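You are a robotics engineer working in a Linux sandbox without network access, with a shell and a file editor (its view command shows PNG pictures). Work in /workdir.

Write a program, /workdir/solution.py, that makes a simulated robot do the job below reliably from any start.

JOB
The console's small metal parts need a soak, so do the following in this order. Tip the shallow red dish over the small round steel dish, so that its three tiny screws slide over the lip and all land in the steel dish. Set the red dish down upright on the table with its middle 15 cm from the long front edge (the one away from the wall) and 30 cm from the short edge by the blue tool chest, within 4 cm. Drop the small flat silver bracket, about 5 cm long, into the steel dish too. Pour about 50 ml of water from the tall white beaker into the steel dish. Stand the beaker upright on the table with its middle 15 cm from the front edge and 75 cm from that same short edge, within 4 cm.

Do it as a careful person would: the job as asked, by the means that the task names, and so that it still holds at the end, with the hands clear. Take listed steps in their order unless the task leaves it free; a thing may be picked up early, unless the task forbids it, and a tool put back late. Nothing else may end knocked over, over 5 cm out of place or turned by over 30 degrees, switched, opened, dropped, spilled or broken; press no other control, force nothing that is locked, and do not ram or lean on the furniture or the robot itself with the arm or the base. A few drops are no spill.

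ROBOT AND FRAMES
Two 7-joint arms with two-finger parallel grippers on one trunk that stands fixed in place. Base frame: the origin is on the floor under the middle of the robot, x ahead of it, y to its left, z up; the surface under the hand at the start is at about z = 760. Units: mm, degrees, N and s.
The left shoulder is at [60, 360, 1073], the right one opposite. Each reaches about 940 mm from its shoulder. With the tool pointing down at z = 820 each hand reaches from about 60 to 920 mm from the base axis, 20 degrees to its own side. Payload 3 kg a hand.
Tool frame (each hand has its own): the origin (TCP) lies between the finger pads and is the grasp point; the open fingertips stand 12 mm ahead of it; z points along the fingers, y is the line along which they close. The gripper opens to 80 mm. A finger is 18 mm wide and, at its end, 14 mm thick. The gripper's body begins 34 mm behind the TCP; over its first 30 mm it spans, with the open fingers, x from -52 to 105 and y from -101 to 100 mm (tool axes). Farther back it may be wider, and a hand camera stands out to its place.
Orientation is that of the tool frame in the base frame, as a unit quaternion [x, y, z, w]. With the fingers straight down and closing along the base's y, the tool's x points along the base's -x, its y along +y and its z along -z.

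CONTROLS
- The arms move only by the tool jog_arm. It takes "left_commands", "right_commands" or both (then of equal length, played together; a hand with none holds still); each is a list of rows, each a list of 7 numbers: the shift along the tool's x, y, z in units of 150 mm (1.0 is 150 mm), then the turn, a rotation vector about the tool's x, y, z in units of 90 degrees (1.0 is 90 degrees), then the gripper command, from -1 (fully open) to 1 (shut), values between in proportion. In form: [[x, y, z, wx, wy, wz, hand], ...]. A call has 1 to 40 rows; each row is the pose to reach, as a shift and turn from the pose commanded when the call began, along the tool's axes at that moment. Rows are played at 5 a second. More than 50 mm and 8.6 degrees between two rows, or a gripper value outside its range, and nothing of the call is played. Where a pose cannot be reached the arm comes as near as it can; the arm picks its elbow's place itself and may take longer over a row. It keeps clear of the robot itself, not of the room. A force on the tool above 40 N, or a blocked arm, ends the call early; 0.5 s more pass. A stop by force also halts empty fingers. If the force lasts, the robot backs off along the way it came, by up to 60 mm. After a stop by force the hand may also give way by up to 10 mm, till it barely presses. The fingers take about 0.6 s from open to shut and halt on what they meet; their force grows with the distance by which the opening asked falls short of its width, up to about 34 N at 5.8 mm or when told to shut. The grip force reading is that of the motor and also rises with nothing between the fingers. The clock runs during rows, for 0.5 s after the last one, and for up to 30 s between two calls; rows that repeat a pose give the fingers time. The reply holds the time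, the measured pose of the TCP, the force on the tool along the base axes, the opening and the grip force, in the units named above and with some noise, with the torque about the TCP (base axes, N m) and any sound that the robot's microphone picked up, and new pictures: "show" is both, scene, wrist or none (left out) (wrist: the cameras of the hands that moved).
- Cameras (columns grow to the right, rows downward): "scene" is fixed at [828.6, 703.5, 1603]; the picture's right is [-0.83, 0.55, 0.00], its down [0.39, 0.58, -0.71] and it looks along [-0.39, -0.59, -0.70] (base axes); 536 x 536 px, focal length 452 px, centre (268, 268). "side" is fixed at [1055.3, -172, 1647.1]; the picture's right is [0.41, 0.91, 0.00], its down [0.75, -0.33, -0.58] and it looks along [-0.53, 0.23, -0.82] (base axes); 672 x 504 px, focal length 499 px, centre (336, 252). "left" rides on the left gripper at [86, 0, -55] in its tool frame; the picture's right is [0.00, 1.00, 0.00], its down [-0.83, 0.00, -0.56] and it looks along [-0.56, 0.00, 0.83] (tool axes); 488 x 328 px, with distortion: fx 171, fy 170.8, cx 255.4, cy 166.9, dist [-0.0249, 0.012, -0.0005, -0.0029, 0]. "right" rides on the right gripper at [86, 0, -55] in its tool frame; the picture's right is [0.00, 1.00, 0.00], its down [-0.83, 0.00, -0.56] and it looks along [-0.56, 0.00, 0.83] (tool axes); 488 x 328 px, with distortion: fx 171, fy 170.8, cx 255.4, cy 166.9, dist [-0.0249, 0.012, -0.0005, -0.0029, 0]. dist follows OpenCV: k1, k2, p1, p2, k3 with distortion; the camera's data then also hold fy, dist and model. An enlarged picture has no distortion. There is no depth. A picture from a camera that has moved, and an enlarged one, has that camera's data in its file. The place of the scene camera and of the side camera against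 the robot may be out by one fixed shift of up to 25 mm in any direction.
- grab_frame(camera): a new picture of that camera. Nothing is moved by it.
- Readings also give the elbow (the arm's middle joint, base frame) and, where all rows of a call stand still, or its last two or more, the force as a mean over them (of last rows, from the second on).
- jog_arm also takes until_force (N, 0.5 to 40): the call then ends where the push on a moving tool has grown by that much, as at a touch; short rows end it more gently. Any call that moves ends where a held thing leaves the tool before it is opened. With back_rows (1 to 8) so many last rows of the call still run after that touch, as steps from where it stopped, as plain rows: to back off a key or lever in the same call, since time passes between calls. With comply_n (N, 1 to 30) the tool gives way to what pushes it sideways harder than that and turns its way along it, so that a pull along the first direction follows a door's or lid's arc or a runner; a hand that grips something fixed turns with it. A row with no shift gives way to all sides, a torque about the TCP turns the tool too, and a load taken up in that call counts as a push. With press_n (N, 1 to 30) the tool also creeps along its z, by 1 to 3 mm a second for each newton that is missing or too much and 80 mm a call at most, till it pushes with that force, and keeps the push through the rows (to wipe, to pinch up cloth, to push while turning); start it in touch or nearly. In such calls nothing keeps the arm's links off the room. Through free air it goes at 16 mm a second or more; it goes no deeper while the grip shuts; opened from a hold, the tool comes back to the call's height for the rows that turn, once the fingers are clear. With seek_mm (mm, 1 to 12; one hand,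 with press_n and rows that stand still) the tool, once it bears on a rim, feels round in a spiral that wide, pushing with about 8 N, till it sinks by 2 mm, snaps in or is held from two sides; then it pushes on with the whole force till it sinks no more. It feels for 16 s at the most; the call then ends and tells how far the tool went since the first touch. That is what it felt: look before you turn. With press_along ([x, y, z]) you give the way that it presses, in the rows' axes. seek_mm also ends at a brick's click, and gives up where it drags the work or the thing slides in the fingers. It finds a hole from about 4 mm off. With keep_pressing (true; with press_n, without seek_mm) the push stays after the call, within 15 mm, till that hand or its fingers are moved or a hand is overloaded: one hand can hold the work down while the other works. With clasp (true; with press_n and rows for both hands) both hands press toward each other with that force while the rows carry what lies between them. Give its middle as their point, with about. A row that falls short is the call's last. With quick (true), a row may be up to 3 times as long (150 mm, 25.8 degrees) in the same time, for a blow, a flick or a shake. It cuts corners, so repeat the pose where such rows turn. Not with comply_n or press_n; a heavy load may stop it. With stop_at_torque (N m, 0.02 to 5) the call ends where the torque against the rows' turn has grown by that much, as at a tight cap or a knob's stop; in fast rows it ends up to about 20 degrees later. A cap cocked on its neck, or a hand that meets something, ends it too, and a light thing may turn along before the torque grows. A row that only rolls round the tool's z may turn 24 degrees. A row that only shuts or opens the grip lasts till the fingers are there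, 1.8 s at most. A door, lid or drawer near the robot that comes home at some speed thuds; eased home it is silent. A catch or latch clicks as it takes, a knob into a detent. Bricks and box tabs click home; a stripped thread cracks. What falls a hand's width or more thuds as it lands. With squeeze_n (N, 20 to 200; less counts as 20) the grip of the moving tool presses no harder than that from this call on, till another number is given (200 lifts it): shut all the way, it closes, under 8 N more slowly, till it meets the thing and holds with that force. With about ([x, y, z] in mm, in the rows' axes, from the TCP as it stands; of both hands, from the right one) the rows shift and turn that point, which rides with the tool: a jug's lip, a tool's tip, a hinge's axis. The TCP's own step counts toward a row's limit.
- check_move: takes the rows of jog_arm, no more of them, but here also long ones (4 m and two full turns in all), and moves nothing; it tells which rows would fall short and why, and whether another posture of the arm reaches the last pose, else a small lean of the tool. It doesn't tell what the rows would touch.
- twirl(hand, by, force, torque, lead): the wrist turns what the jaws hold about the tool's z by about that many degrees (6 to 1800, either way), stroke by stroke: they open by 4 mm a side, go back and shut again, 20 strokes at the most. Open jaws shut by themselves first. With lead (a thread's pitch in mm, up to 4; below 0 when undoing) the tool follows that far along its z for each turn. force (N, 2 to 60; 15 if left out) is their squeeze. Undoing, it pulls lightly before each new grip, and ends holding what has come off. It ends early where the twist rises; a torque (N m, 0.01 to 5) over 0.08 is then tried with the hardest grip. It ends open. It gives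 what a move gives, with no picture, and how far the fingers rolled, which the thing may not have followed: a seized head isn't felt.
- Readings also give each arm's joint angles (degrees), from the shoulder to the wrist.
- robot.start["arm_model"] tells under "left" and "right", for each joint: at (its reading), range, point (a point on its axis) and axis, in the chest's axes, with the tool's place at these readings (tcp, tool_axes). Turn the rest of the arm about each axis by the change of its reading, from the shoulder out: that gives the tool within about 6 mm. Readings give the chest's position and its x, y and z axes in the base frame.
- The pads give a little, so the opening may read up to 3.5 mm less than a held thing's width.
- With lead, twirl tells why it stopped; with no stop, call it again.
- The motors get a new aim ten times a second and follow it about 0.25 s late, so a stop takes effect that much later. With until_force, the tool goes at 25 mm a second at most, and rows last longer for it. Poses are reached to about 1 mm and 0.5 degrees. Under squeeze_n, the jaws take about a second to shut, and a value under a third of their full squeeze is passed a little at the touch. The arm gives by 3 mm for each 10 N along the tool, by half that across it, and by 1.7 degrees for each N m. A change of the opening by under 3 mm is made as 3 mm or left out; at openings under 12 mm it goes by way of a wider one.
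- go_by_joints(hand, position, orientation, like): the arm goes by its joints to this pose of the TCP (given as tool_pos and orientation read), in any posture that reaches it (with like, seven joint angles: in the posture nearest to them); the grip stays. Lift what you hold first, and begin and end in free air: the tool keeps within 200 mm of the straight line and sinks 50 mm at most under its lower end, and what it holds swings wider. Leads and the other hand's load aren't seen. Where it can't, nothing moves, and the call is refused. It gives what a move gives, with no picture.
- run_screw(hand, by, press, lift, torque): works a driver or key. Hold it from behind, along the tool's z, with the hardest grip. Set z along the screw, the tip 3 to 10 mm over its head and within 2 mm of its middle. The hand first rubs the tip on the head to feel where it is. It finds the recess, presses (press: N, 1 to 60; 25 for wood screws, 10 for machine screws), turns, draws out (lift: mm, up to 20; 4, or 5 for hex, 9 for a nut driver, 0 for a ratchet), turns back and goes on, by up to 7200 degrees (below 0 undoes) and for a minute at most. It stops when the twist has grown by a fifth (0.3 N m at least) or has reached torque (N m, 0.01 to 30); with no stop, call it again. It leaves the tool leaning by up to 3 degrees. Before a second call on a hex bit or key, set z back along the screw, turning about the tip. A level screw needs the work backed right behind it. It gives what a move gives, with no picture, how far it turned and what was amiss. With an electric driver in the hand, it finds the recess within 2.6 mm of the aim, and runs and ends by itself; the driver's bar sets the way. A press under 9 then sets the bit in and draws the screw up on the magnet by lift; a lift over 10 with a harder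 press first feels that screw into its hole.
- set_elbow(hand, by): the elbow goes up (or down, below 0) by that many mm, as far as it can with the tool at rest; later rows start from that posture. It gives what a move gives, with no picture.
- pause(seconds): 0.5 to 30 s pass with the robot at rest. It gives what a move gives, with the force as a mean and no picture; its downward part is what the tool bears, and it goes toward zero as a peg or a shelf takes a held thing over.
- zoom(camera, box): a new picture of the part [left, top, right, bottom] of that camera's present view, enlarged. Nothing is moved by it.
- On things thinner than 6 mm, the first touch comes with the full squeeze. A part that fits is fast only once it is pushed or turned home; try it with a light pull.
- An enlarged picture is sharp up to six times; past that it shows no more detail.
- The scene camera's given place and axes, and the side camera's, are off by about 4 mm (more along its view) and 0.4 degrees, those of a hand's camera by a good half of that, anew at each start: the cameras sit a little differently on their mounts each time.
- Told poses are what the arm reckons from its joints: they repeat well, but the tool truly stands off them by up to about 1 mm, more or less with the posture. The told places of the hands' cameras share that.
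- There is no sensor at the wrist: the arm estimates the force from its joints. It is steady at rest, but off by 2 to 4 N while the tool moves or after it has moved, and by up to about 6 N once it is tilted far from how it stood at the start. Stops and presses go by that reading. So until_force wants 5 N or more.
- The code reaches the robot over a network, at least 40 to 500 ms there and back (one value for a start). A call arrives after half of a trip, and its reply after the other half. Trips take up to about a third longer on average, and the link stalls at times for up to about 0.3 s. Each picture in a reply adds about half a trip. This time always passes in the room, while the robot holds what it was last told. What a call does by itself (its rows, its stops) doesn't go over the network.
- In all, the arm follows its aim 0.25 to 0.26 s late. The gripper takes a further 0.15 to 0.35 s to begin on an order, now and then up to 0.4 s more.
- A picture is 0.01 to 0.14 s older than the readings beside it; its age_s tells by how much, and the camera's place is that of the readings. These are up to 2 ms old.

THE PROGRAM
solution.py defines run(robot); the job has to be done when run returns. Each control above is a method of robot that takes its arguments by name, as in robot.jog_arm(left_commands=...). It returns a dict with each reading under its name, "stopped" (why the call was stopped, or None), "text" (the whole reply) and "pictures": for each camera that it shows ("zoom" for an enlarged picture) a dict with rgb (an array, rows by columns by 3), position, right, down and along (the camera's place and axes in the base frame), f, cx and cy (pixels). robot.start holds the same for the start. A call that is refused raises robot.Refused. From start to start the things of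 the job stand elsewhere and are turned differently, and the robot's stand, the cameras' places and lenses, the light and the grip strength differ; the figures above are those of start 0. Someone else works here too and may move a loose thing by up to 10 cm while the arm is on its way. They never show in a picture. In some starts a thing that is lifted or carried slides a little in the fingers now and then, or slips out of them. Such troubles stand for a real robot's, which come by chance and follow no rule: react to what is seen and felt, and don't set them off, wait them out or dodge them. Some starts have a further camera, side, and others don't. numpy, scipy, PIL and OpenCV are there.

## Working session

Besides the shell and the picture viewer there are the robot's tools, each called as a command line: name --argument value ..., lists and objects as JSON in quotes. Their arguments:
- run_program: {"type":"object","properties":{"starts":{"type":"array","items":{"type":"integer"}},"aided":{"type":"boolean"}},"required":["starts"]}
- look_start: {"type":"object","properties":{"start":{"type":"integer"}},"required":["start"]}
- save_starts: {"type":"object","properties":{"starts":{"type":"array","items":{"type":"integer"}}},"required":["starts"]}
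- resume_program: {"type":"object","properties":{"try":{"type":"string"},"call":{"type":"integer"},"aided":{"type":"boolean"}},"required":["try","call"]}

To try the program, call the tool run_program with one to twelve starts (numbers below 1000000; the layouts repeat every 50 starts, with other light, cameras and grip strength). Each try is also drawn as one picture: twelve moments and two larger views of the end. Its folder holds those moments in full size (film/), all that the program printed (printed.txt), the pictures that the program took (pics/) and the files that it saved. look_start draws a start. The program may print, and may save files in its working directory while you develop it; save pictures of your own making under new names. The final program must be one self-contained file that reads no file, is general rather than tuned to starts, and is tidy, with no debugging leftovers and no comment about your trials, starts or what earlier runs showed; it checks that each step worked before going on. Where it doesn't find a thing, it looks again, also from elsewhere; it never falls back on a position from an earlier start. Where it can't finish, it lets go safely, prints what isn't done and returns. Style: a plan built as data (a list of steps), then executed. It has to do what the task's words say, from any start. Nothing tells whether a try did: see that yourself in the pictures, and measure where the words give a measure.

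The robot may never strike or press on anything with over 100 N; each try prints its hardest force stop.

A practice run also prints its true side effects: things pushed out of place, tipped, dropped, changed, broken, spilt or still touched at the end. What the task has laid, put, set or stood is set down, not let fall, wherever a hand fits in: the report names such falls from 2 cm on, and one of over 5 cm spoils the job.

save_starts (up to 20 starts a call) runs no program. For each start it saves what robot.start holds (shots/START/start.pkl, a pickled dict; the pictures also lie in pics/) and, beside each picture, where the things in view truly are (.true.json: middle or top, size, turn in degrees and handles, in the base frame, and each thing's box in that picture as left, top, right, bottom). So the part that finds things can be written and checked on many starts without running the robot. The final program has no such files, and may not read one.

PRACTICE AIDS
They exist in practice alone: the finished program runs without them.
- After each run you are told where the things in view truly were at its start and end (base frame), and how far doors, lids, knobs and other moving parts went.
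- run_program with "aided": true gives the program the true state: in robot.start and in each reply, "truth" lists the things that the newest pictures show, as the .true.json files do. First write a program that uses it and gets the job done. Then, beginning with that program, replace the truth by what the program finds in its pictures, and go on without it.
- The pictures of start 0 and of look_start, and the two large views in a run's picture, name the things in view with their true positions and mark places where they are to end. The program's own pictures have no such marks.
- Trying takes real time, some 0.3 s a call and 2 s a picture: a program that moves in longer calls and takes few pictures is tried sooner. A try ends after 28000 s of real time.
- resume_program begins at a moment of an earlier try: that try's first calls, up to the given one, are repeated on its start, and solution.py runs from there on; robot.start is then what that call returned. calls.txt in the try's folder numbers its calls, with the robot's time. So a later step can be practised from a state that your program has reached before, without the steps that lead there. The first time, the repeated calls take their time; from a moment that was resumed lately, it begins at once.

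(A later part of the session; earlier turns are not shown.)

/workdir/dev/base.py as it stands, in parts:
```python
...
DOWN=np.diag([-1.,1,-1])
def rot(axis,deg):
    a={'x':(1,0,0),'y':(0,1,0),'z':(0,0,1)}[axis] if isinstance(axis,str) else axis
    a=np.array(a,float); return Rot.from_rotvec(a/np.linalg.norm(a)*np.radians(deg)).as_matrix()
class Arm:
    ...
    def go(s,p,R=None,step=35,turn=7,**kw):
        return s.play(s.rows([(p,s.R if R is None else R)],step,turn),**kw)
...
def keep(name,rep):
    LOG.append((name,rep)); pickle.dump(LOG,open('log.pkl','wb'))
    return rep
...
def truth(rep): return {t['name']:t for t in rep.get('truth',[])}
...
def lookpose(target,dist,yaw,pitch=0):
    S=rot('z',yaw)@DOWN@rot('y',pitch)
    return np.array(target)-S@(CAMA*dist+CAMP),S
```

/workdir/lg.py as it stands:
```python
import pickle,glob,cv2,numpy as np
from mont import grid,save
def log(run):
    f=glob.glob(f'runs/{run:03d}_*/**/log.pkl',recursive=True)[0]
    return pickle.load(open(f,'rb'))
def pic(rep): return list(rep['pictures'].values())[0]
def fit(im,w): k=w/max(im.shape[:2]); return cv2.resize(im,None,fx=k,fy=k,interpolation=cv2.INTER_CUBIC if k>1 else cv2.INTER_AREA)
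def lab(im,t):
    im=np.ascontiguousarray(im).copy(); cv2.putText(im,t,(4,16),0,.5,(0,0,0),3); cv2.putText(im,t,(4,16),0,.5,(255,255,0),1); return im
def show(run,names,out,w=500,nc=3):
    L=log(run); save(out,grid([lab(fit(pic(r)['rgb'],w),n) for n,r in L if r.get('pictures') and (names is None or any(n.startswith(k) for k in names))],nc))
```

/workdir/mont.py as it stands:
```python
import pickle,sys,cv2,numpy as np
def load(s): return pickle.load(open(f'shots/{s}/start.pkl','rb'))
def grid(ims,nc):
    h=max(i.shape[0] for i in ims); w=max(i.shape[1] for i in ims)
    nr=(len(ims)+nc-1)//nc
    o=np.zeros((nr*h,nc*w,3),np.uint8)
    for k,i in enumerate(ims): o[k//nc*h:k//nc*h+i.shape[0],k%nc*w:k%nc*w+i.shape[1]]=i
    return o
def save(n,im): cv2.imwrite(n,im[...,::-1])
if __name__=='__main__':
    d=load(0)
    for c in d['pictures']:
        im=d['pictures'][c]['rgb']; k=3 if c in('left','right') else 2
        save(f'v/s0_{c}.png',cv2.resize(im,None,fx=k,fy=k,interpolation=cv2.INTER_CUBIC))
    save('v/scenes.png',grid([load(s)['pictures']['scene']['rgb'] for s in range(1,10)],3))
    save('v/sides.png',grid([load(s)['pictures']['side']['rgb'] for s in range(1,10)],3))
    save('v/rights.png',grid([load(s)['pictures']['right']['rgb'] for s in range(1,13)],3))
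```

```bash
cd /workdir && sed -e "s/\[('water beaker', {'name': 'water beaker', //; s/'size': \[96.0, 94.0, 130.0\], //" runs/005_start0/printed.txt | head -18 | cut -c1-200; python3 -c "
from lg import *
show(5,['l_lift','lz_lift','lz_t56','lz_t62','lz_t64','lz_t66','lz_t68','lz_t70','l_t70','side_t66','side_t68','side_t70','side_wait','side_back','lev0_0','lev1_0','steel'],'v/a.png',400,4)"
```

```text
shut t 15.2 [409.3, 472.0, 866.5] F [-1.2, 0.5, 0.6] T [-0.14, -0.29, 0.17] op 4.8 34.2 q [-11.5, -5.5, -6.6, 163.1, 2.5, 21.1, 39.4] None
    'centre': [447.0, 449.0, 825.0], 'yaw': -137.0, 'tilt': 0, 'foot_top_z': [760.0, 890.0]})] tooltilt 2.049972141316999 []
lift t 18.4 [408.6, 472.5, 921.2] F [-0.8, -0.2, -4.9] T [0.19, 0.08, -0.06] op 4.8 33.9 q [-12.9, -16.1, -5.8, 162.1, -0.5, 33.1, 41.8] None
    'centre': [446.0, 450.0, 879.0], 'yaw': -137.0, 'tilt': 1, 'foot_top_z': [813.0, 945.0]})] tooltilt 1.6408411907235314 []
over t 25.6 [453.3, -41.2, 920.6] F [-0.6, 0.7, -3.7] T [-0.08, 0.27, 0.13] op 4.8 34.1 q [59.1, 13.9, -13.4, 125.4, 3.6, 39.5, 118.6] None
    'centre': [495.0, -53.0, 879.0], 'yaw': -122.0, 'tilt': 1, 'foot_top_z': [813.0, 945.0]})] tooltilt 1.811171068937534 []
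t50 t 34.5 [452.1, -43.3, 871.6] F [-1.3, -0.3, -4.6] T [-0.03, -0.02, 0.07] op 4.8 33.2 q [32.5, 20.1, 5.2, 129.1, 85.0, 42.7, 40.1] None
    'centre': [486.0, -85.0, 845.0], 'yaw': -130.0, 'tilt': 50, 'foot_top_z': [758.0, 932.0]})] tooltilt 50.202233655543836 []
t56 t 37.9 [452.2, -41.5, 865.7] F [-1.4, -0.6, -3.5] T [0.01, 0.01, -0.07] op 4.8 34.0 q [30.0, 22.0, 5.5, 128.9, 89.0, 48.1, 34.9] None
    'centre': [485.0, -86.0, 842.0], 'yaw': -133.0, 'tilt': 56, 'foot_top_z': [756.0, 927.0]})] tooltilt 55.746387512361174 []
t60 t 40.5 [452.1, -40.1, 860.6] F [-0.5, 1.2, -3.2] T [-0.15, 0.03, -0.13] op 4.8 33.6 q [28.0, 23.8, 5.7, 128.6, 91.2, 52.9, 31.6] None
    'centre': [485.0, -86.0, 839.0], 'yaw': -136.0, 'tilt': 60, 'foot_top_z': [756.0, 923.0]})] tooltilt 60.40776986510153 []
t62 t 42.4 [452.5, -37.8, 858.2] F [-1.1, 0.6, -3.3] T [-0.07, 0.07, -0.1] op 4.8 34.3 q [27.1, 24.5, 5.7, 128.7, 92.2, 54.5, 29.6] None
    'centre': [485.0, -84.0, 838.0], 'yaw': -138.0, 'tilt': 62, 'foot_top_z': [755.0, 921.0]})] tooltilt 62.035444917355896 []
t64 t 44.2 [452.7, -37.8, 856.2] F [-1.0, 0.7, -2.7] T [-0.02, 0.07, -0.16] op 4.8 34.2 q [26.4, 25.3, 5.8, 128.4, 92.9, 56.2, 28.7] None
    'centre': [485.0, -85.0, 837.0], 'yaw': -139.0, 'tilt': 63, 'foot_top_z': [755.0, 919.0]})] tooltilt 63.71748956008367 []
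t66 t 46.0 [453.7, -35.9, 852.9] F [-1.9, 0.3, -3.0] T [-0.13, -0.04, 0.11] op 4.8 33.9 q [25.2, 26.6, 5.8, 128.1, 93.6, 58.9, 27.0] None
    'centre': [486.0, -84.0, 836.0], 'yaw': -142.0, 'tilt': 66, 'foot_top_z': [755.0, 916.0]})] tooltilt 66.21557119038219 []
```

View /workdir/v/a.png

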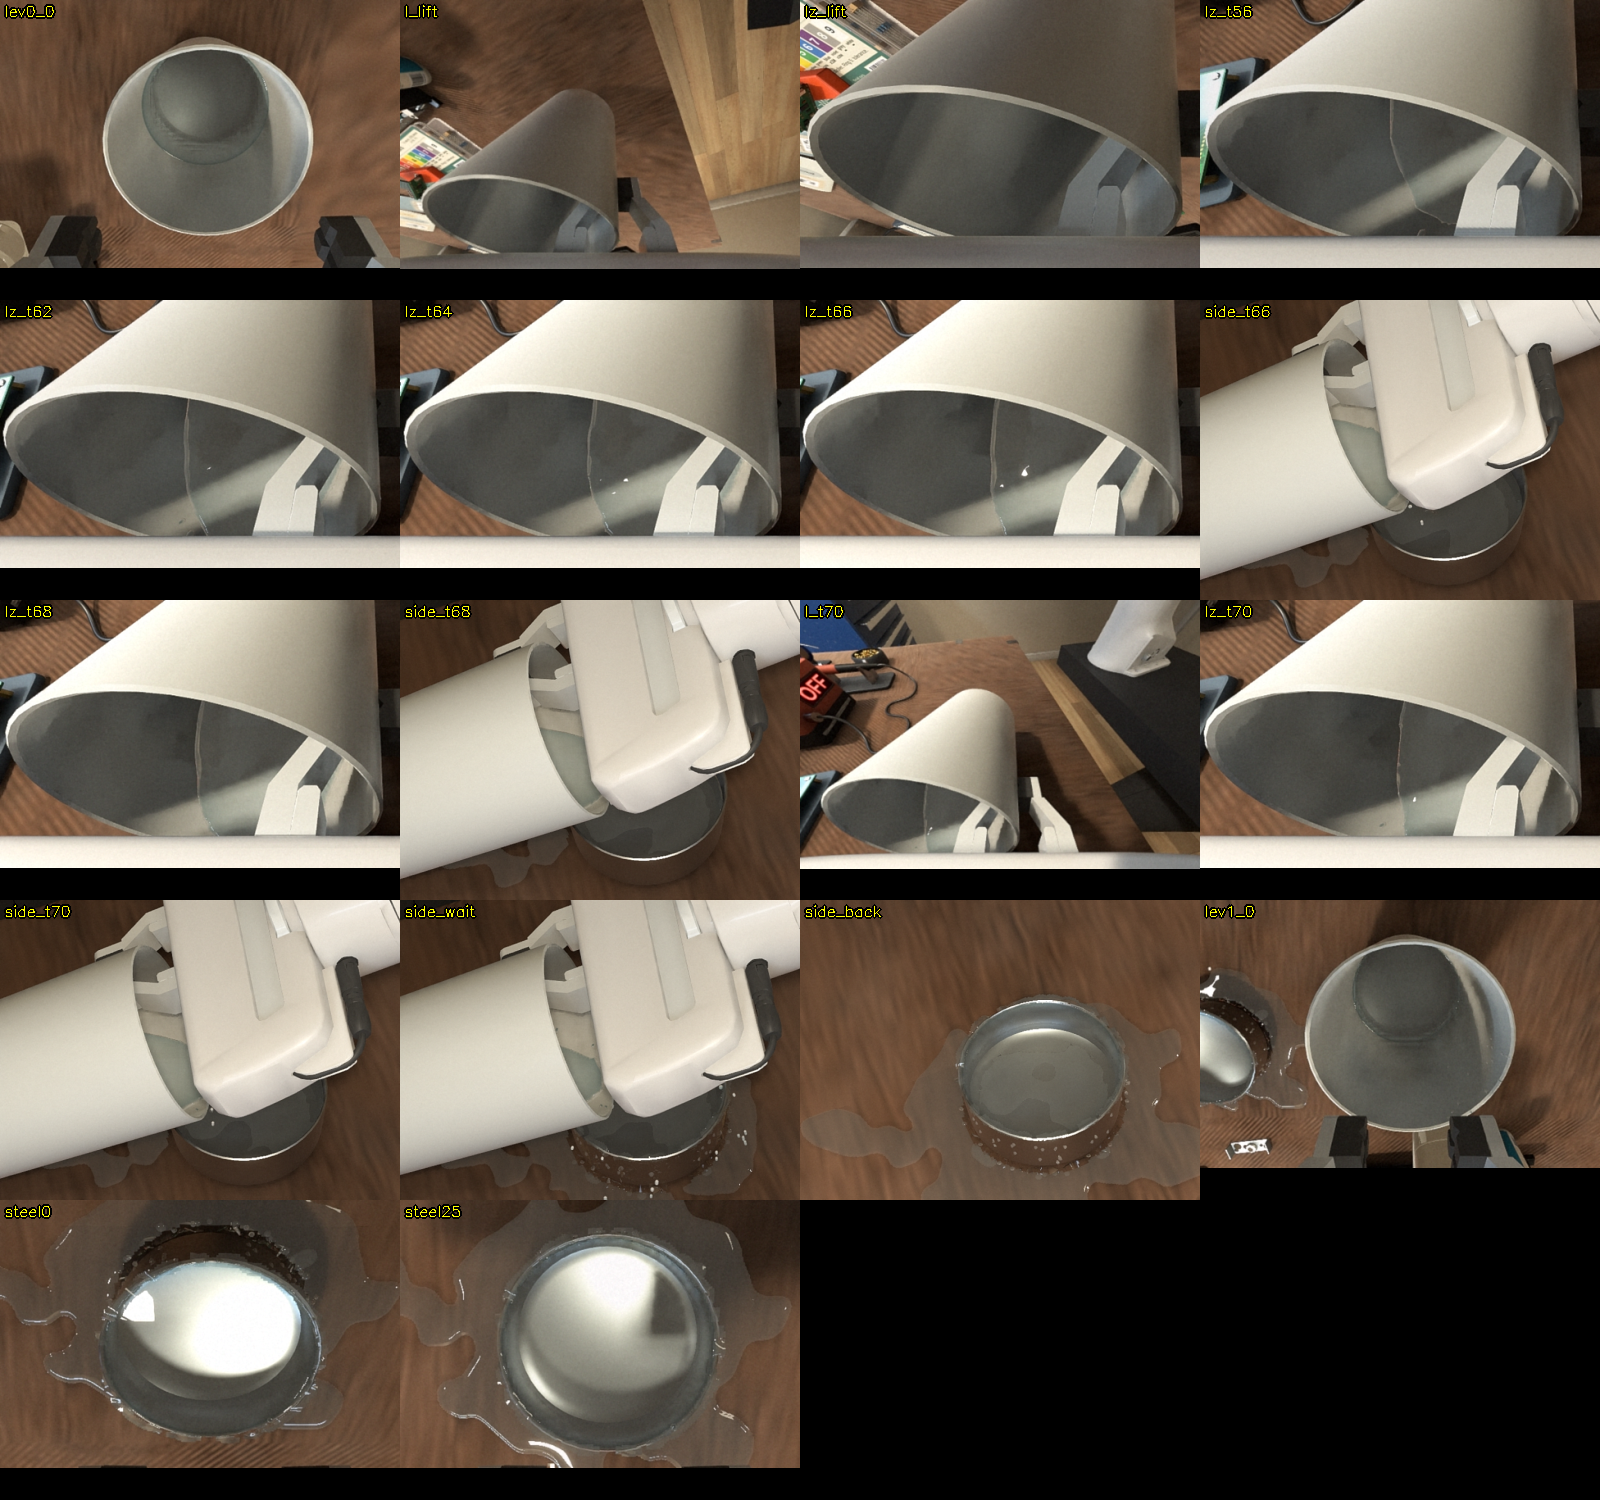

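```bash
cd /workdir && python3 -c "
from lg import *
show(5,['side_t50','side_t56','side_t60','side_t62','side_t64','lz_t50'],'v/a.png',540,3)"
```

```text
(no output)
```

View /workdir/v/a.png

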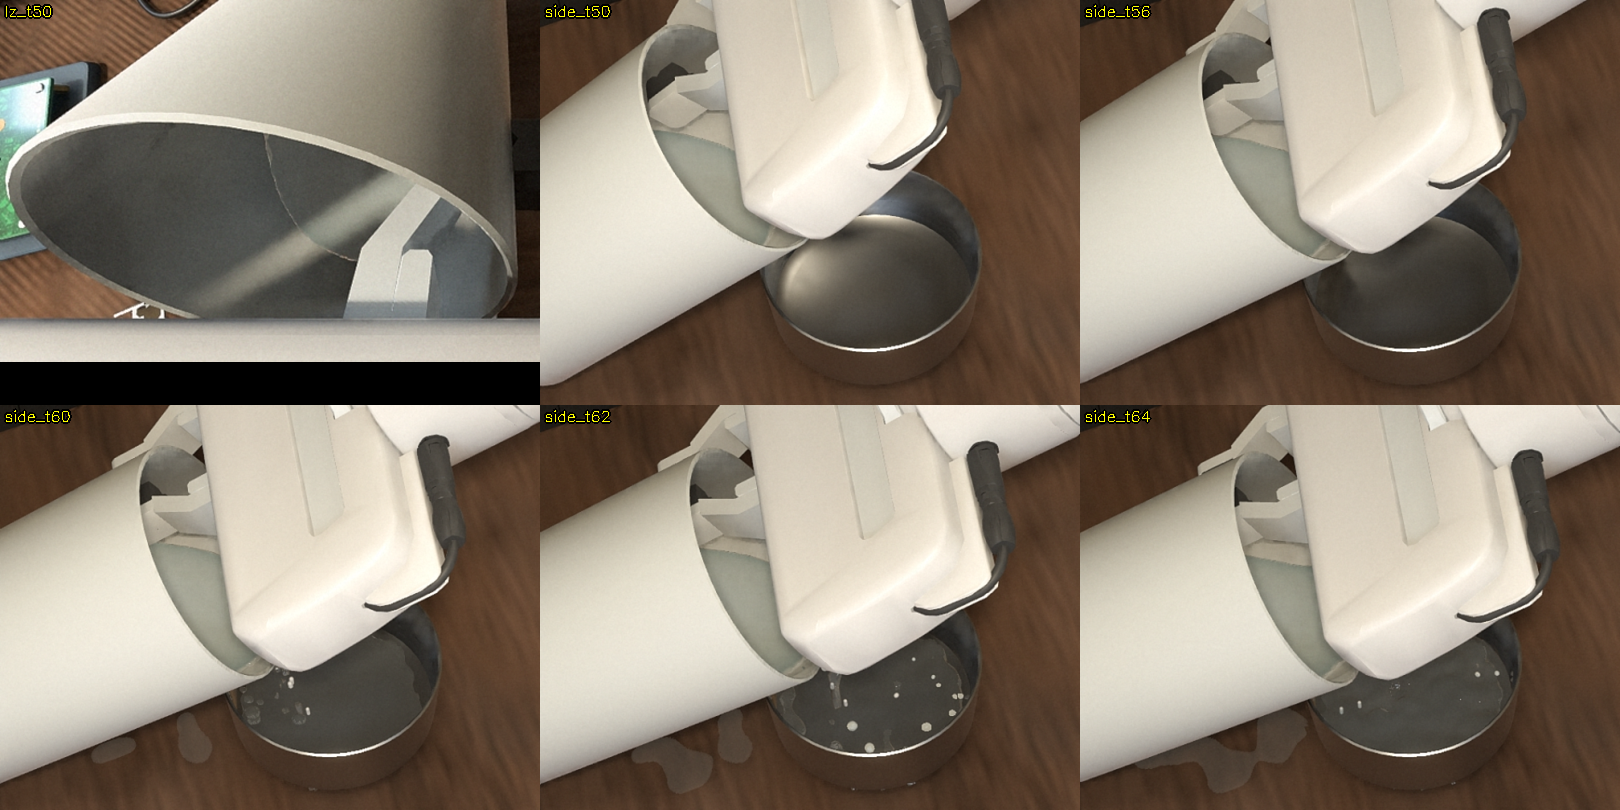

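```bash
cd /workdir && cat > dev/e4.py <<'E'
def run(robot):
    T=truth(robot.start); L=Arm(robot,'left'); R=Arm(robot,'right'); pics=robot.start['pictures']
    keep('start',robot.start)
    P={k:np.array(T[n]['centre']) for k,n in dict(red='screw dish',steel='steel rinse dish',br='drive bracket',be='water beaker').items()}
    R.go([470,-250,1180],DOWN@rot('y',20),step=45); L.go([470,280,1180],DOWN@rot('y',20),step=45)
    keep('sur_r',robot.grab_frame(camera='right')); keep('sur_l',robot.grab_frame(camera='left'))
    def close(A,name,at,dist,yaw,pitch,mm,full=False):
        A.go(*lookpose(at,dist,yaw,pitch),step=45)
        c=pics[A.side]; h=mm*c['f']/dist
        if full: keep('f'+name,robot.grab_frame(camera=A.side))
        keep(name,robot.zoom(camera=A.side,box=[int(c['cx']-h),int(c['cy']-h),int(c['cx']+h),int(c['cy']+h)]))
    close(L,'beA',P['be']+[0,0,65],130,0,32,60)
    close(L,'beB',P['be']+[0,0,55],160,60,0,55)
    L.go([450,420,1150],DOWN,step=45)
    close(R,'steelA',P['steel']+[0,0,17],220,20,20,65)
    close(R,'br',P['br'],230,0,10,50,True)
    close(R,'red',P['red']+[0,0,9],230,0,0,65,True)
    if P['red'][0]==790 and P['steel'][0]==513:
        r=robot.check_move(right_commands=[[0,0,.2,0,0,0,-1],[-2,0,0,0,0,0,-1],[0,0,0,0,0,1.5,-1]]); print({k:v for k,v in r.items() if k!='truth'})
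        r=robot.check_move(right_commands=[[0,0,.2,0,0,0,-1]]); print({k:v for k,v in r.items() if k!='truth'})
E
cat dev/base.py dev/e4.py > solution.py
```

```text
(no output)
```

run_program --starts '[0,1,2,4,8,13]' --aided true

```text
start 0: the program ran to its end; ended at 17 s after 19 calls; force stops 0; side effects: none; picture: runs/006_start0/film.png
truly, at the start (base frame, mm): screw dish middle [790.0, -140.0, 770.0], turned -90.0 degrees; steel rinse dish middle [513.0, 9.0, 778.0], turned -165.0 degrees; work table middle [830.0, 300.0, 383.0], turned -90.0 degrees; drive bracket middle [640.0, 10.0, 765.0], turned -82.0 degrees; water beaker middle [449.0, 449.0, 825.0], turned -136.0 degrees; alcohol bottle cap middle [624.0, 222.0, 924.0], turned -89.0 degrees; soldering station power key middle [740.0, -222.0, 846.0], slid to -0.0 (shut 0.0, open 2.0); flux bottle nozzle cap middle [630.0, 284.0, 857.0], turned -90.0 degrees; soldering iron lead middle [630.0, -256.0, 769.0]; temperature dial middle [782.0, -274.0, 853.0], turned to -120.0 degrees (shut -120.0, open 120.0); isopropyl alcohol bottle middle [624.0, 222.0, 844.0], turned -89.0 degrees; practice board middle [705.0, -95.0, 770.0], turned -90.0 degrees; soldering station middle [770.0, -250.0, 802.0], turned -90.0 degrees; flux bottle middle [630.0, 284.0, 803.0], turned -90.0 degrees; soldering iron middle [757.0, -365.0, 800.0], turned 0.0 degrees; console front cover middle [680.0, 201.0, 785.0], turned -90.0 degrees
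truly, at the end (base frame, mm): screw dish middle [790.0, -140.0, 770.0], turned -90.0 degrees; steel rinse dish middle [513.0, 9.0, 778.0], turned -165.0 degrees; case screw middle [806.0, -140.0, 766.0], turned -91.0 degrees; case screw middle [779.0, -152.0, 766.0], turned -91.0 degrees; case screw middle [779.0, -128.0, 766.0], turned -91.0 degrees; work table middle [830.0, 300.0, 383.0], turned -90.0 degrees; drive bracket middle [640.0, 10.0, 765.0], turned -82.0 degrees; water beaker middle [449.0, 449.0, 825.0], turned -136.0 degrees; soldering station power key middle [740.0, -222.0, 846.0], slid to -0.0 (shut 0.0, open 2.0); temperature dial middle [782.0, -274.0, 853.0], turned to -120.0 degrees (shut -120.0, open 120.0); practice board middle [705.0, -95.0, 770.0], turned -90.0 degrees; soldering station middle [770.0, -250.0, 802.0], turned -90.0 degrees; soldering iron lead middle [630.0, -256.0, 769.0]; dusting brush middle [918.0, -9.0, 769.0], turned -81.0 degrees; keycap puller middle [891.0, 7.0, 780.0], turned -81.0 degrees; soldering iron middle [757.0, -365.0, 800.0], turned 0.0 degrees
truly, parts that move: soldering station power key slides from 0 (shut) to 2 (open) mm: -0 at the start, -0 to -0 on the way, -0 at the end; temperature dial turns from -120 (shut) to 120 (open) degrees: -120 at the start, -120 to -120 on the way, -120 at the end; near box latch turns from 0 (shut) to 90 (open) degrees: -0 at the start, -0 to -0 on the way, -0 at the end; resistor box lid turns from 0 (shut) to 105 (open) degrees: -0 at the start, -0 to -0 on the way, -0 at the end; cooling fan rotor turns from 0 (shut) to 360 (open) degrees: -0 at the start, -0 to -0 on the way, -0 at the end
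{'stopped': None, 'text': 'right hand would fall short: row 2, 3 (row 2: the arm is stretched; short by 212.0 mm and 0.0 degrees; another posture of the arm reaches the last pose)', 'right hand would fall short': 'row 2, 3 (row 2: the arm is stretched; short by 212.0 mm and 0.0 degrees; another posture of the arm reaches the last pose)', 'pictures': {}}
{'stopped': None, 'text': 'every row is in reach', 'every row is in reach': '', 'pictures': {}}

start 1: the program ran to its end; ended at 21 s after 17 calls; force stops 0; side effects: none; picture: runs/006_start1/film.png
truly, at the start (base frame, mm): screw dish middle [740.0, -140.0, 770.0], turned -90.0 degrees; steel rinse dish middle [416.0, -113.0, 778.0], turned -66.0 degrees; work table middle [780.0, 300.0, 383.0], turned -90.0 degrees; drive bracket middle [537.0, 66.0, 765.0], turned -129.0 degrees; water beaker middle [371.0, 91.0, 825.0], turned 7.0 degrees; alcohol bottle cap middle [574.0, 222.0, 924.0], turned -89.0 degrees; isopropyl alcohol bottle middle [574.0, 222.0, 844.0], turned -89.0 degrees; flux bottle nozzle cap middle [580.0, 284.0, 857.0], turned -90.0 degrees; cooling fan rotor middle [725.0, 163.0, 813.0], turned to -0.0 degrees (shut 0.0, open 360.0); console front cover middle [630.0, 201.0, 785.0], turned -90.0 degrees; flux bottle middle [580.0, 284.0, 803.0], turned -90.0 degrees; soldering station power key middle [690.0, -222.0, 846.0], slid to -0.0 (shut 0.0, open 2.0); yellow jumper wire middle [768.0, 327.0, 835.0]; temperature dial middle [732.0, -274.0, 853.0], turned to -120.0 degrees (shut -120.0, open 120.0); red jumper wire middle [772.0, 316.0, 829.0]; green jumper wire middle [766.0, 313.0, 822.0]
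truly, at the end (base frame, mm): screw dish middle [740.0, -140.0, 770.0], turned -90.0 degrees; steel rinse dish middle [416.0, -113.0, 778.0], turned -66.0 degrees; case screw middle [756.0, -140.0, 766.0], turned -91.0 degrees; case screw middle [729.0, -152.0, 766.0], turned -91.0 degrees; case screw middle [729.0, -128.0, 766.0], turned -91.0 degrees; work table middle [780.0, 300.0, 383.0], turned -90.0 degrees; drive bracket middle [537.0, 66.0, 765.0], turned -129.0 degrees; water beaker middle [371.0, 91.0, 825.0], turned 7.0 degrees; soldering station power key middle [690.0, -222.0, 846.0], slid to -0.0 (shut 0.0, open 2.0); temperature dial middle [732.0, -274.0, 853.0], turned to -120.0 degrees (shut -120.0, open 120.0); practice board middle [655.0, -95.0, 770.0], turned -90.0 degrees; soldering station middle [720.0, -250.0, 802.0], turned -90.0 degrees; soldering iron lead middle [580.0, -256.0, 769.0]; dusting brush middle [868.0, -9.0, 769.0], turned -81.0 degrees; keycap puller middle [841.0, 7.0, 780.0], turned -81.0 degrees; soldering iron middle [707.0, -365.0, 800.0], turned 0.0 degrees
truly, parts that move: cooling fan rotor turns from 0 (shut) to 360 (open) degrees: -0 at the start, -0 to -0 on the way, -0 at the end; soldering station power key slides from 0 (shut) to 2 (open) mm: -0 at the start, -0 to -0 on the way, -0 at the end; temperature dial turns from -120 (shut) to 120 (open) degrees: -120 at the start, -120 to -120 on the way, -120 at the end

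start 2: the program ran to its end; ended at 16 s after 17 calls; force stops 0; side effects: none; picture: runs/006_start2/film.png
truly, at the start (base frame, mm): screw dish middle [740.0, -140.0, 770.0], turned -90.0 degrees; steel rinse dish middle [439.0, -37.0, 778.0], turned -45.0 degrees; work table middle [780.0, 300.0, 383.0], turned -90.0 degrees; drive bracket middle [631.0, -8.0, 765.0], turned -34.0 degrees; water beaker middle [369.0, 123.0, 825.0], turned -83.0 degrees; alcohol bottle cap middle [574.0, 222.0, 924.0], turned -89.0 degrees; flux bottle nozzle cap middle [580.0, 284.0, 857.0], turned -90.0 degrees; isopropyl alcohol bottle middle [574.0, 222.0, 844.0], turned -89.0 degrees; flux bottle middle [580.0, 284.0, 803.0], turned -90.0 degrees; console front cover middle [630.0, 201.0, 785.0], turned -90.0 degrees; cooling fan rotor middle [725.0, 163.0, 813.0], turned to -0.0 degrees (shut 0.0, open 360.0); soldering station power key middle [690.0, -222.0, 846.0], slid to -0.0 (shut 0.0, open 2.0); temperature dial middle [732.0, -274.0, 853.0], turned to -120.0 degrees (shut -120.0, open 120.0); soldering iron lead middle [580.0, -256.0, 769.0]; yellow jumper wire middle [768.0, 327.0, 835.0]; red jumper wire middle [772.0, 316.0, 829.0]
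truly, at the end (base frame, mm): screw dish middle [740.0, -140.0, 770.0], turned -90.0 degrees; steel rinse dish middle [439.0, -37.0, 778.0], turned -45.0 degrees; case screw middle [756.0, -140.0, 766.0], turned -91.0 degrees; case screw middle [729.0, -152.0, 766.0], turned -91.0 degrees; case screw middle [729.0, -128.0, 766.0], turned -91.0 degrees; work table middle [780.0, 300.0, 383.0], turned -90.0 degrees; drive bracket middle [631.0, -8.0, 765.0], turned -34.0 degrees; water beaker middle [369.0, 123.0, 825.0], turned -83.0 degrees; soldering station power key middle [690.0, -222.0, 846.0], slid to -0.0 (shut 0.0, open 2.0); temperature dial middle [732.0, -274.0, 853.0], turned to -120.0 degrees (shut -120.0, open 120.0); practice board middle [655.0, -95.0, 770.0], turned -90.0 degrees; soldering station middle [720.0, -250.0, 802.0], turned -90.0 degrees; soldering iron lead middle [580.0, -256.0, 769.0]; dusting brush middle [868.0, -9.0, 769.0], turned -81.0 degrees; keycap puller middle [841.0, 7.0, 780.0], turned -81.0 degrees; soldering iron middle [707.0, -365.0, 800.0], turned 0.0 degrees
truly, parts that move: cooling fan rotor turns from 0 (shut) to 360 (open) degrees: -0 at the start, -0 to -0 on the way, -0 at the end; soldering station power key slides from 0 (shut) to 2 (open) mm: -0 at the start, -0 to -0 on the way, -0 at the end; temperature dial turns from -120 (shut) to 120 (open) degrees: -120 at the start, -120 to -120 on the way, -120 at the end

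start 4: the program ran to its end; ended at 17 s after 17 calls; force stops 0; side effects: none; picture: runs/006_start4/film.png
truly, at the start (base frame, mm): screw dish middle [740.0, -190.0, 770.0], turned -90.0 degrees; steel rinse dish middle [392.0, -146.0, 778.0], turned -146.0 degrees; work table middle [780.0, 250.0, 383.0], turned -90.0 degrees; drive bracket middle [608.0, -58.0, 765.0], turned 51.0 degrees; water beaker middle [396.0, 420.0, 825.0], turned 25.0 degrees; alcohol bottle cap middle [574.0, 172.0, 924.0], turned -89.0 degrees; flux bottle nozzle cap middle [580.0, 234.0, 857.0], turned -90.0 degrees; isopropyl alcohol bottle middle [574.0, 172.0, 844.0], turned -89.0 degrees; yellow jumper wire middle [768.0, 277.0, 835.0]; red jumper wire middle [772.0, 266.0, 829.0]; black jumper wire middle [774.0, 273.0, 830.0]; flux bottle middle [580.0, 234.0, 803.0], turned -90.0 degrees; green jumper wire middle [766.0, 263.0, 822.0]; brown jumper wire middle [778.0, 277.0, 828.0]; blue jumper wire middle [779.0, 270.0, 825.0]; orange jumper wire middle [779.0, 285.0, 823.0]
truly, at the end (base frame, mm): screw dish middle [740.0, -190.0, 770.0], turned -90.0 degrees; steel rinse dish middle [392.0, -146.0, 778.0], turned -146.0 degrees; case screw middle [756.0, -190.0, 766.0], turned -91.0 degrees; case screw middle [729.0, -202.0, 766.0], turned -91.0 degrees; case screw middle [729.0, -178.0, 766.0], turned -91.0 degrees; work table middle [780.0, 250.0, 383.0], turned -90.0 degrees; drive bracket middle [608.0, -58.0, 765.0], turned 51.0 degrees; water beaker middle [396.0, 420.0, 825.0], turned 25.0 degrees; soldering station power key middle [690.0, -272.0, 846.0], slid to -0.0 (shut 0.0, open 2.0); temperature dial middle [732.0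, -324.0, 853.0], turned to -120.0 degrees (shut -120.0, open 120.0); practice board middle [655.0, -145.0, 770.0], turned -90.0 degrees; soldering station middle [720.0, -300.0, 802.0], turned -90.0 degrees; soldering iron lead middle [580.0, -306.0, 769.0]; dusting brush middle [868.0, -59.0, 769.0], turned -81.0 degrees; keycap puller middle [841.0, -43.0, 780.0], turned -81.0 degrees; soldering iron middle [707.0, -415.0, 800.0], turned 0.0 degrees
truly, parts that move: soldering station power key slides from 0 (shut) to 2 (open) mm: -0 at the start, -0 to -0 on the way, -0 at the end; temperature dial turns from -120 (shut) to 120 (open) degrees: -120 at the start, -120 to -120 on the way, -120 at the end; near box latch turns from 0 (shut) to 90 (open) degrees: -0 at the start, -0 to -0 on the way, -0 at the end; resistor box lid turns from 0 (shut) to 105 (open) degrees: -0 at the start, -0 to -0 on the way, -0 at the end; cooling fan rotor turns from 0 (shut) to 360 (open) degrees: -0 at the start, -0 to -0 on the way, -0 at the end

start 8: the program ran to its end; ended at 21 s after 17 calls; force stops 0; side effects: none; picture: runs/006_start8/film.png
truly, at the start (base frame, mm): screw dish middle [740.0, -90.0, 770.0], turned -90.0 degrees; steel rinse dish middle [448.0, -33.0, 778.0], turned -112.0 degrees; work table middle [780.0, 350.0, 383.0], turned -90.0 degrees; drive bracket middle [638.0, 92.0, 765.0], turned 9.0 degrees; water beaker middle [456.0, 430.0, 825.0], turned -92.0 degrees; alcohol bottle cap middle [574.0, 272.0, 924.0], turned -89.0 degrees; soldering station power key middle [690.0, -172.0, 846.0], slid to -0.0 (shut 0.0, open 2.0); temperature dial middle [732.0, -224.0, 853.0], turned to -120.0 degrees (shut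 -120.0, open 120.0); flux bottle nozzle cap middle [580.0, 334.0, 857.0], turned -90.0 degrees; isopropyl alcohol bottle middle [574.0, 272.0, 844.0], turned -89.0 degrees; soldering station middle [720.0, -200.0, 802.0], turned -90.0 degrees; flux bottle middle [580.0, 334.0, 803.0], turned -90.0 degrees; soldering iron lead middle [580.0, -206.0, 769.0]; console front cover middle [630.0, 251.0, 785.0], turned -90.0 degrees; practice board middle [655.0, -45.0, 770.0], turned -90.0 degrees; soldering iron middle [707.0, -315.0, 800.0], turned 0.0 degrees
truly, at the end (base frame, mm): screw dish middle [740.0, -90.0, 770.0], turned -90.0 degrees; steel rinse dish middle [448.0, -33.0, 778.0], turned -112.0 degrees; case screw middle [756.0, -90.0, 766.0], turned -91.0 degrees; case screw middle [729.0, -102.0, 766.0], turned -91.0 degrees; case screw middle [729.0, -78.0, 766.0], turned -91.0 degrees; work table middle [780.0, 350.0, 383.0], turned -90.0 degrees; drive bracket middle [638.0, 92.0, 765.0], turned 9.0 degrees; water beaker middle [456.0, 430.0, 825.0], turned -92.0 degrees; soldering station power key middle [690.0, -172.0, 846.0], slid to -0.0 (shut 0.0, open 2.0); temperature dial middle [732.0, -224.0, 853.0], turned to -120.0 degrees (shut -120.0, open 120.0); practice board middle [655.0, -45.0, 770.0], turned -90.0 degrees; soldering station middle [720.0, -200.0, 802.0], turned -90.0 degrees; soldering iron lead middle [580.0, -206.0, 769.0]; dusting brush middle [868.0, 41.0, 769.0], turned -81.0 degrees; keycap puller middle [841.0, 57.0, 780.0], turned -81.0 degrees; soldering iron middle [707.0, -315.0, 800.0], turned 0.0 degrees
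truly, parts that move: soldering station power key slides from 0 (shut) to 2 (open) mm: -0 at the start, -0 to -0 on the way, -0 at the end; temperature dial turns from -120 (shut) to 120 (open) degrees: -120 at the start, -120 to -120 on the way, -120 at the end; cooling fan rotor turns from 0 (shut) to 360 (open) degrees: -0 at the start, -0 to -0 on the way, -0 at the end; near box latch turns from 0 (shut) to 90 (open) degrees: -0 at the start, -0 to -0 on the way, -0 at the end; resistor box lid turns from 0 (shut) to 105 (open) degrees: -0 at the start, -0 to -0 on the way, -0 at the end

start 13: the program ran to its end; ended at 17 s after 17 calls; force stops 0; side effects: none; picture: runs/006_start13/film.png
truly, at the start (base frame, mm): screw dish middle [840.0, -240.0, 770.0], turned -90.0 degrees; steel rinse dish middle [502.0, -210.0, 778.0], turned 20.0 degrees; work table middle [880.0, 200.0, 383.0], turned -90.0 degrees; drive bracket middle [730.0, -78.0, 765.0], turned 94.0 degrees; water beaker middle [416.0, 429.0, 825.0], turned -128.0 degrees; alcohol bottle cap middle [674.0, 122.0, 924.0], turned -88.0 degrees; flux bottle nozzle cap middle [680.0, 184.0, 857.0], turned -90.0 degrees; isopropyl alcohol bottle middle [674.0, 122.0, 844.0], turned -88.0 degrees; flux bottle middle [680.0, 184.0, 803.0], turned -90.0 degrees; yellow jumper wire middle [868.0, 227.0, 835.0]; console front cover middle [730.0, 101.0, 785.0], turned -90.0 degrees; red jumper wire middle [871.0, 217.0, 829.0]; black jumper wire middle [874.0, 224.0, 830.0]; green jumper wire middle [866.0, 213.0, 822.0]; brown jumper wire middle [878.0, 227.0, 828.0]; blue jumper wire middle [879.0, 220.0, 825.0]
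truly, at the end (base frame, mm): screw dish middle [840.0, -240.0, 770.0], turned -90.0 degrees; steel rinse dish middle [502.0, -210.0, 778.0], turned 20.0 degrees; case screw middle [856.0, -240.0, 766.0], turned -91.0 degrees; case screw middle [829.0, -252.0, 766.0], turned -91.0 degrees; case screw middle [829.0, -228.0, 766.0], turned -91.0 degrees; work table middle [880.0, 200.0, 383.0], turned -90.0 degrees; drive bracket middle [730.0, -78.0, 765.0], turned 94.0 degrees; water beaker middle [416.0, 429.0, 825.0], turned -128.0 degrees; soldering station power key middle [790.0, -322.0, 846.0], slid to -0.0 (shut 0.0, open 2.0); temperature dial middle [832.0, -374.0, 853.0], turned to -120.0 degrees (shut -120.0, open 120.0); practice board middle [755.0, -195.0, 770.0], turned -90.0 degrees; soldering station middle [820.0, -350.0, 802.0], turned -90.0 degrees; soldering iron lead middle [680.0, -356.0, 769.0]; dusting brush middle [968.0, -109.0, 769.0], turned -81.0 degrees; keycap puller middle [941.0, -93.0, 780.0], turned -81.0 degrees; soldering iron middle [807.0, -465.0, 800.0], turned 0.0 degrees
truly, parts that move: near box latch turns from 0 (shut) to 90 (open) degrees: -0 at the start, -0 to -0 on the way, -0 at the end; resistor box lid turns from 0 (shut) to 105 (open) degrees: -0 at the start, -0 to -0 on the way, -0 at the end; soldering station power key slides from 0 (shut) to 2 (open) mm: -0 at the start, -0 to -0 on the way, -0 at the end; temperature dial turns from -120 (shut) to 120 (open) degrees: -120 at the start, -120 to -120 on the way, -120 at the end; cooling fan rotor turns from 0 (shut) to 360 (open) degrees: -0 at the start, -0 to -0 on the way, -0 at the end
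```

```bash
cd /workdir && cat >> lg.py <<'E'
def logs(run):
    out={}
    for f in glob.glob(f'runs/{run:03d}_*/log.pkl'): out[int(f.split('start')[1].split('/')[0].split('_')[0])]=dict(pickle.load(open(f,'rb')))
    return dict(sorted(out.items()))
E
python3 -c "
from lg import *
D=logs(6)
def crop(im): return im[:,80:408]
save('v/a.png',grid([lab(fit(crop(pic(D[s][n])['rgb']),290),f'{s} {n}') for n in ('beA','beB','steelA','br','red') for s in D],6))
save('v/b.png',grid([lab(pic(D[s][n])['rgb'],f'{s} {n}') for n in ('sur_r','sur_l') for s in (1,8,13)],3))
"
```

```text
(no output)
```

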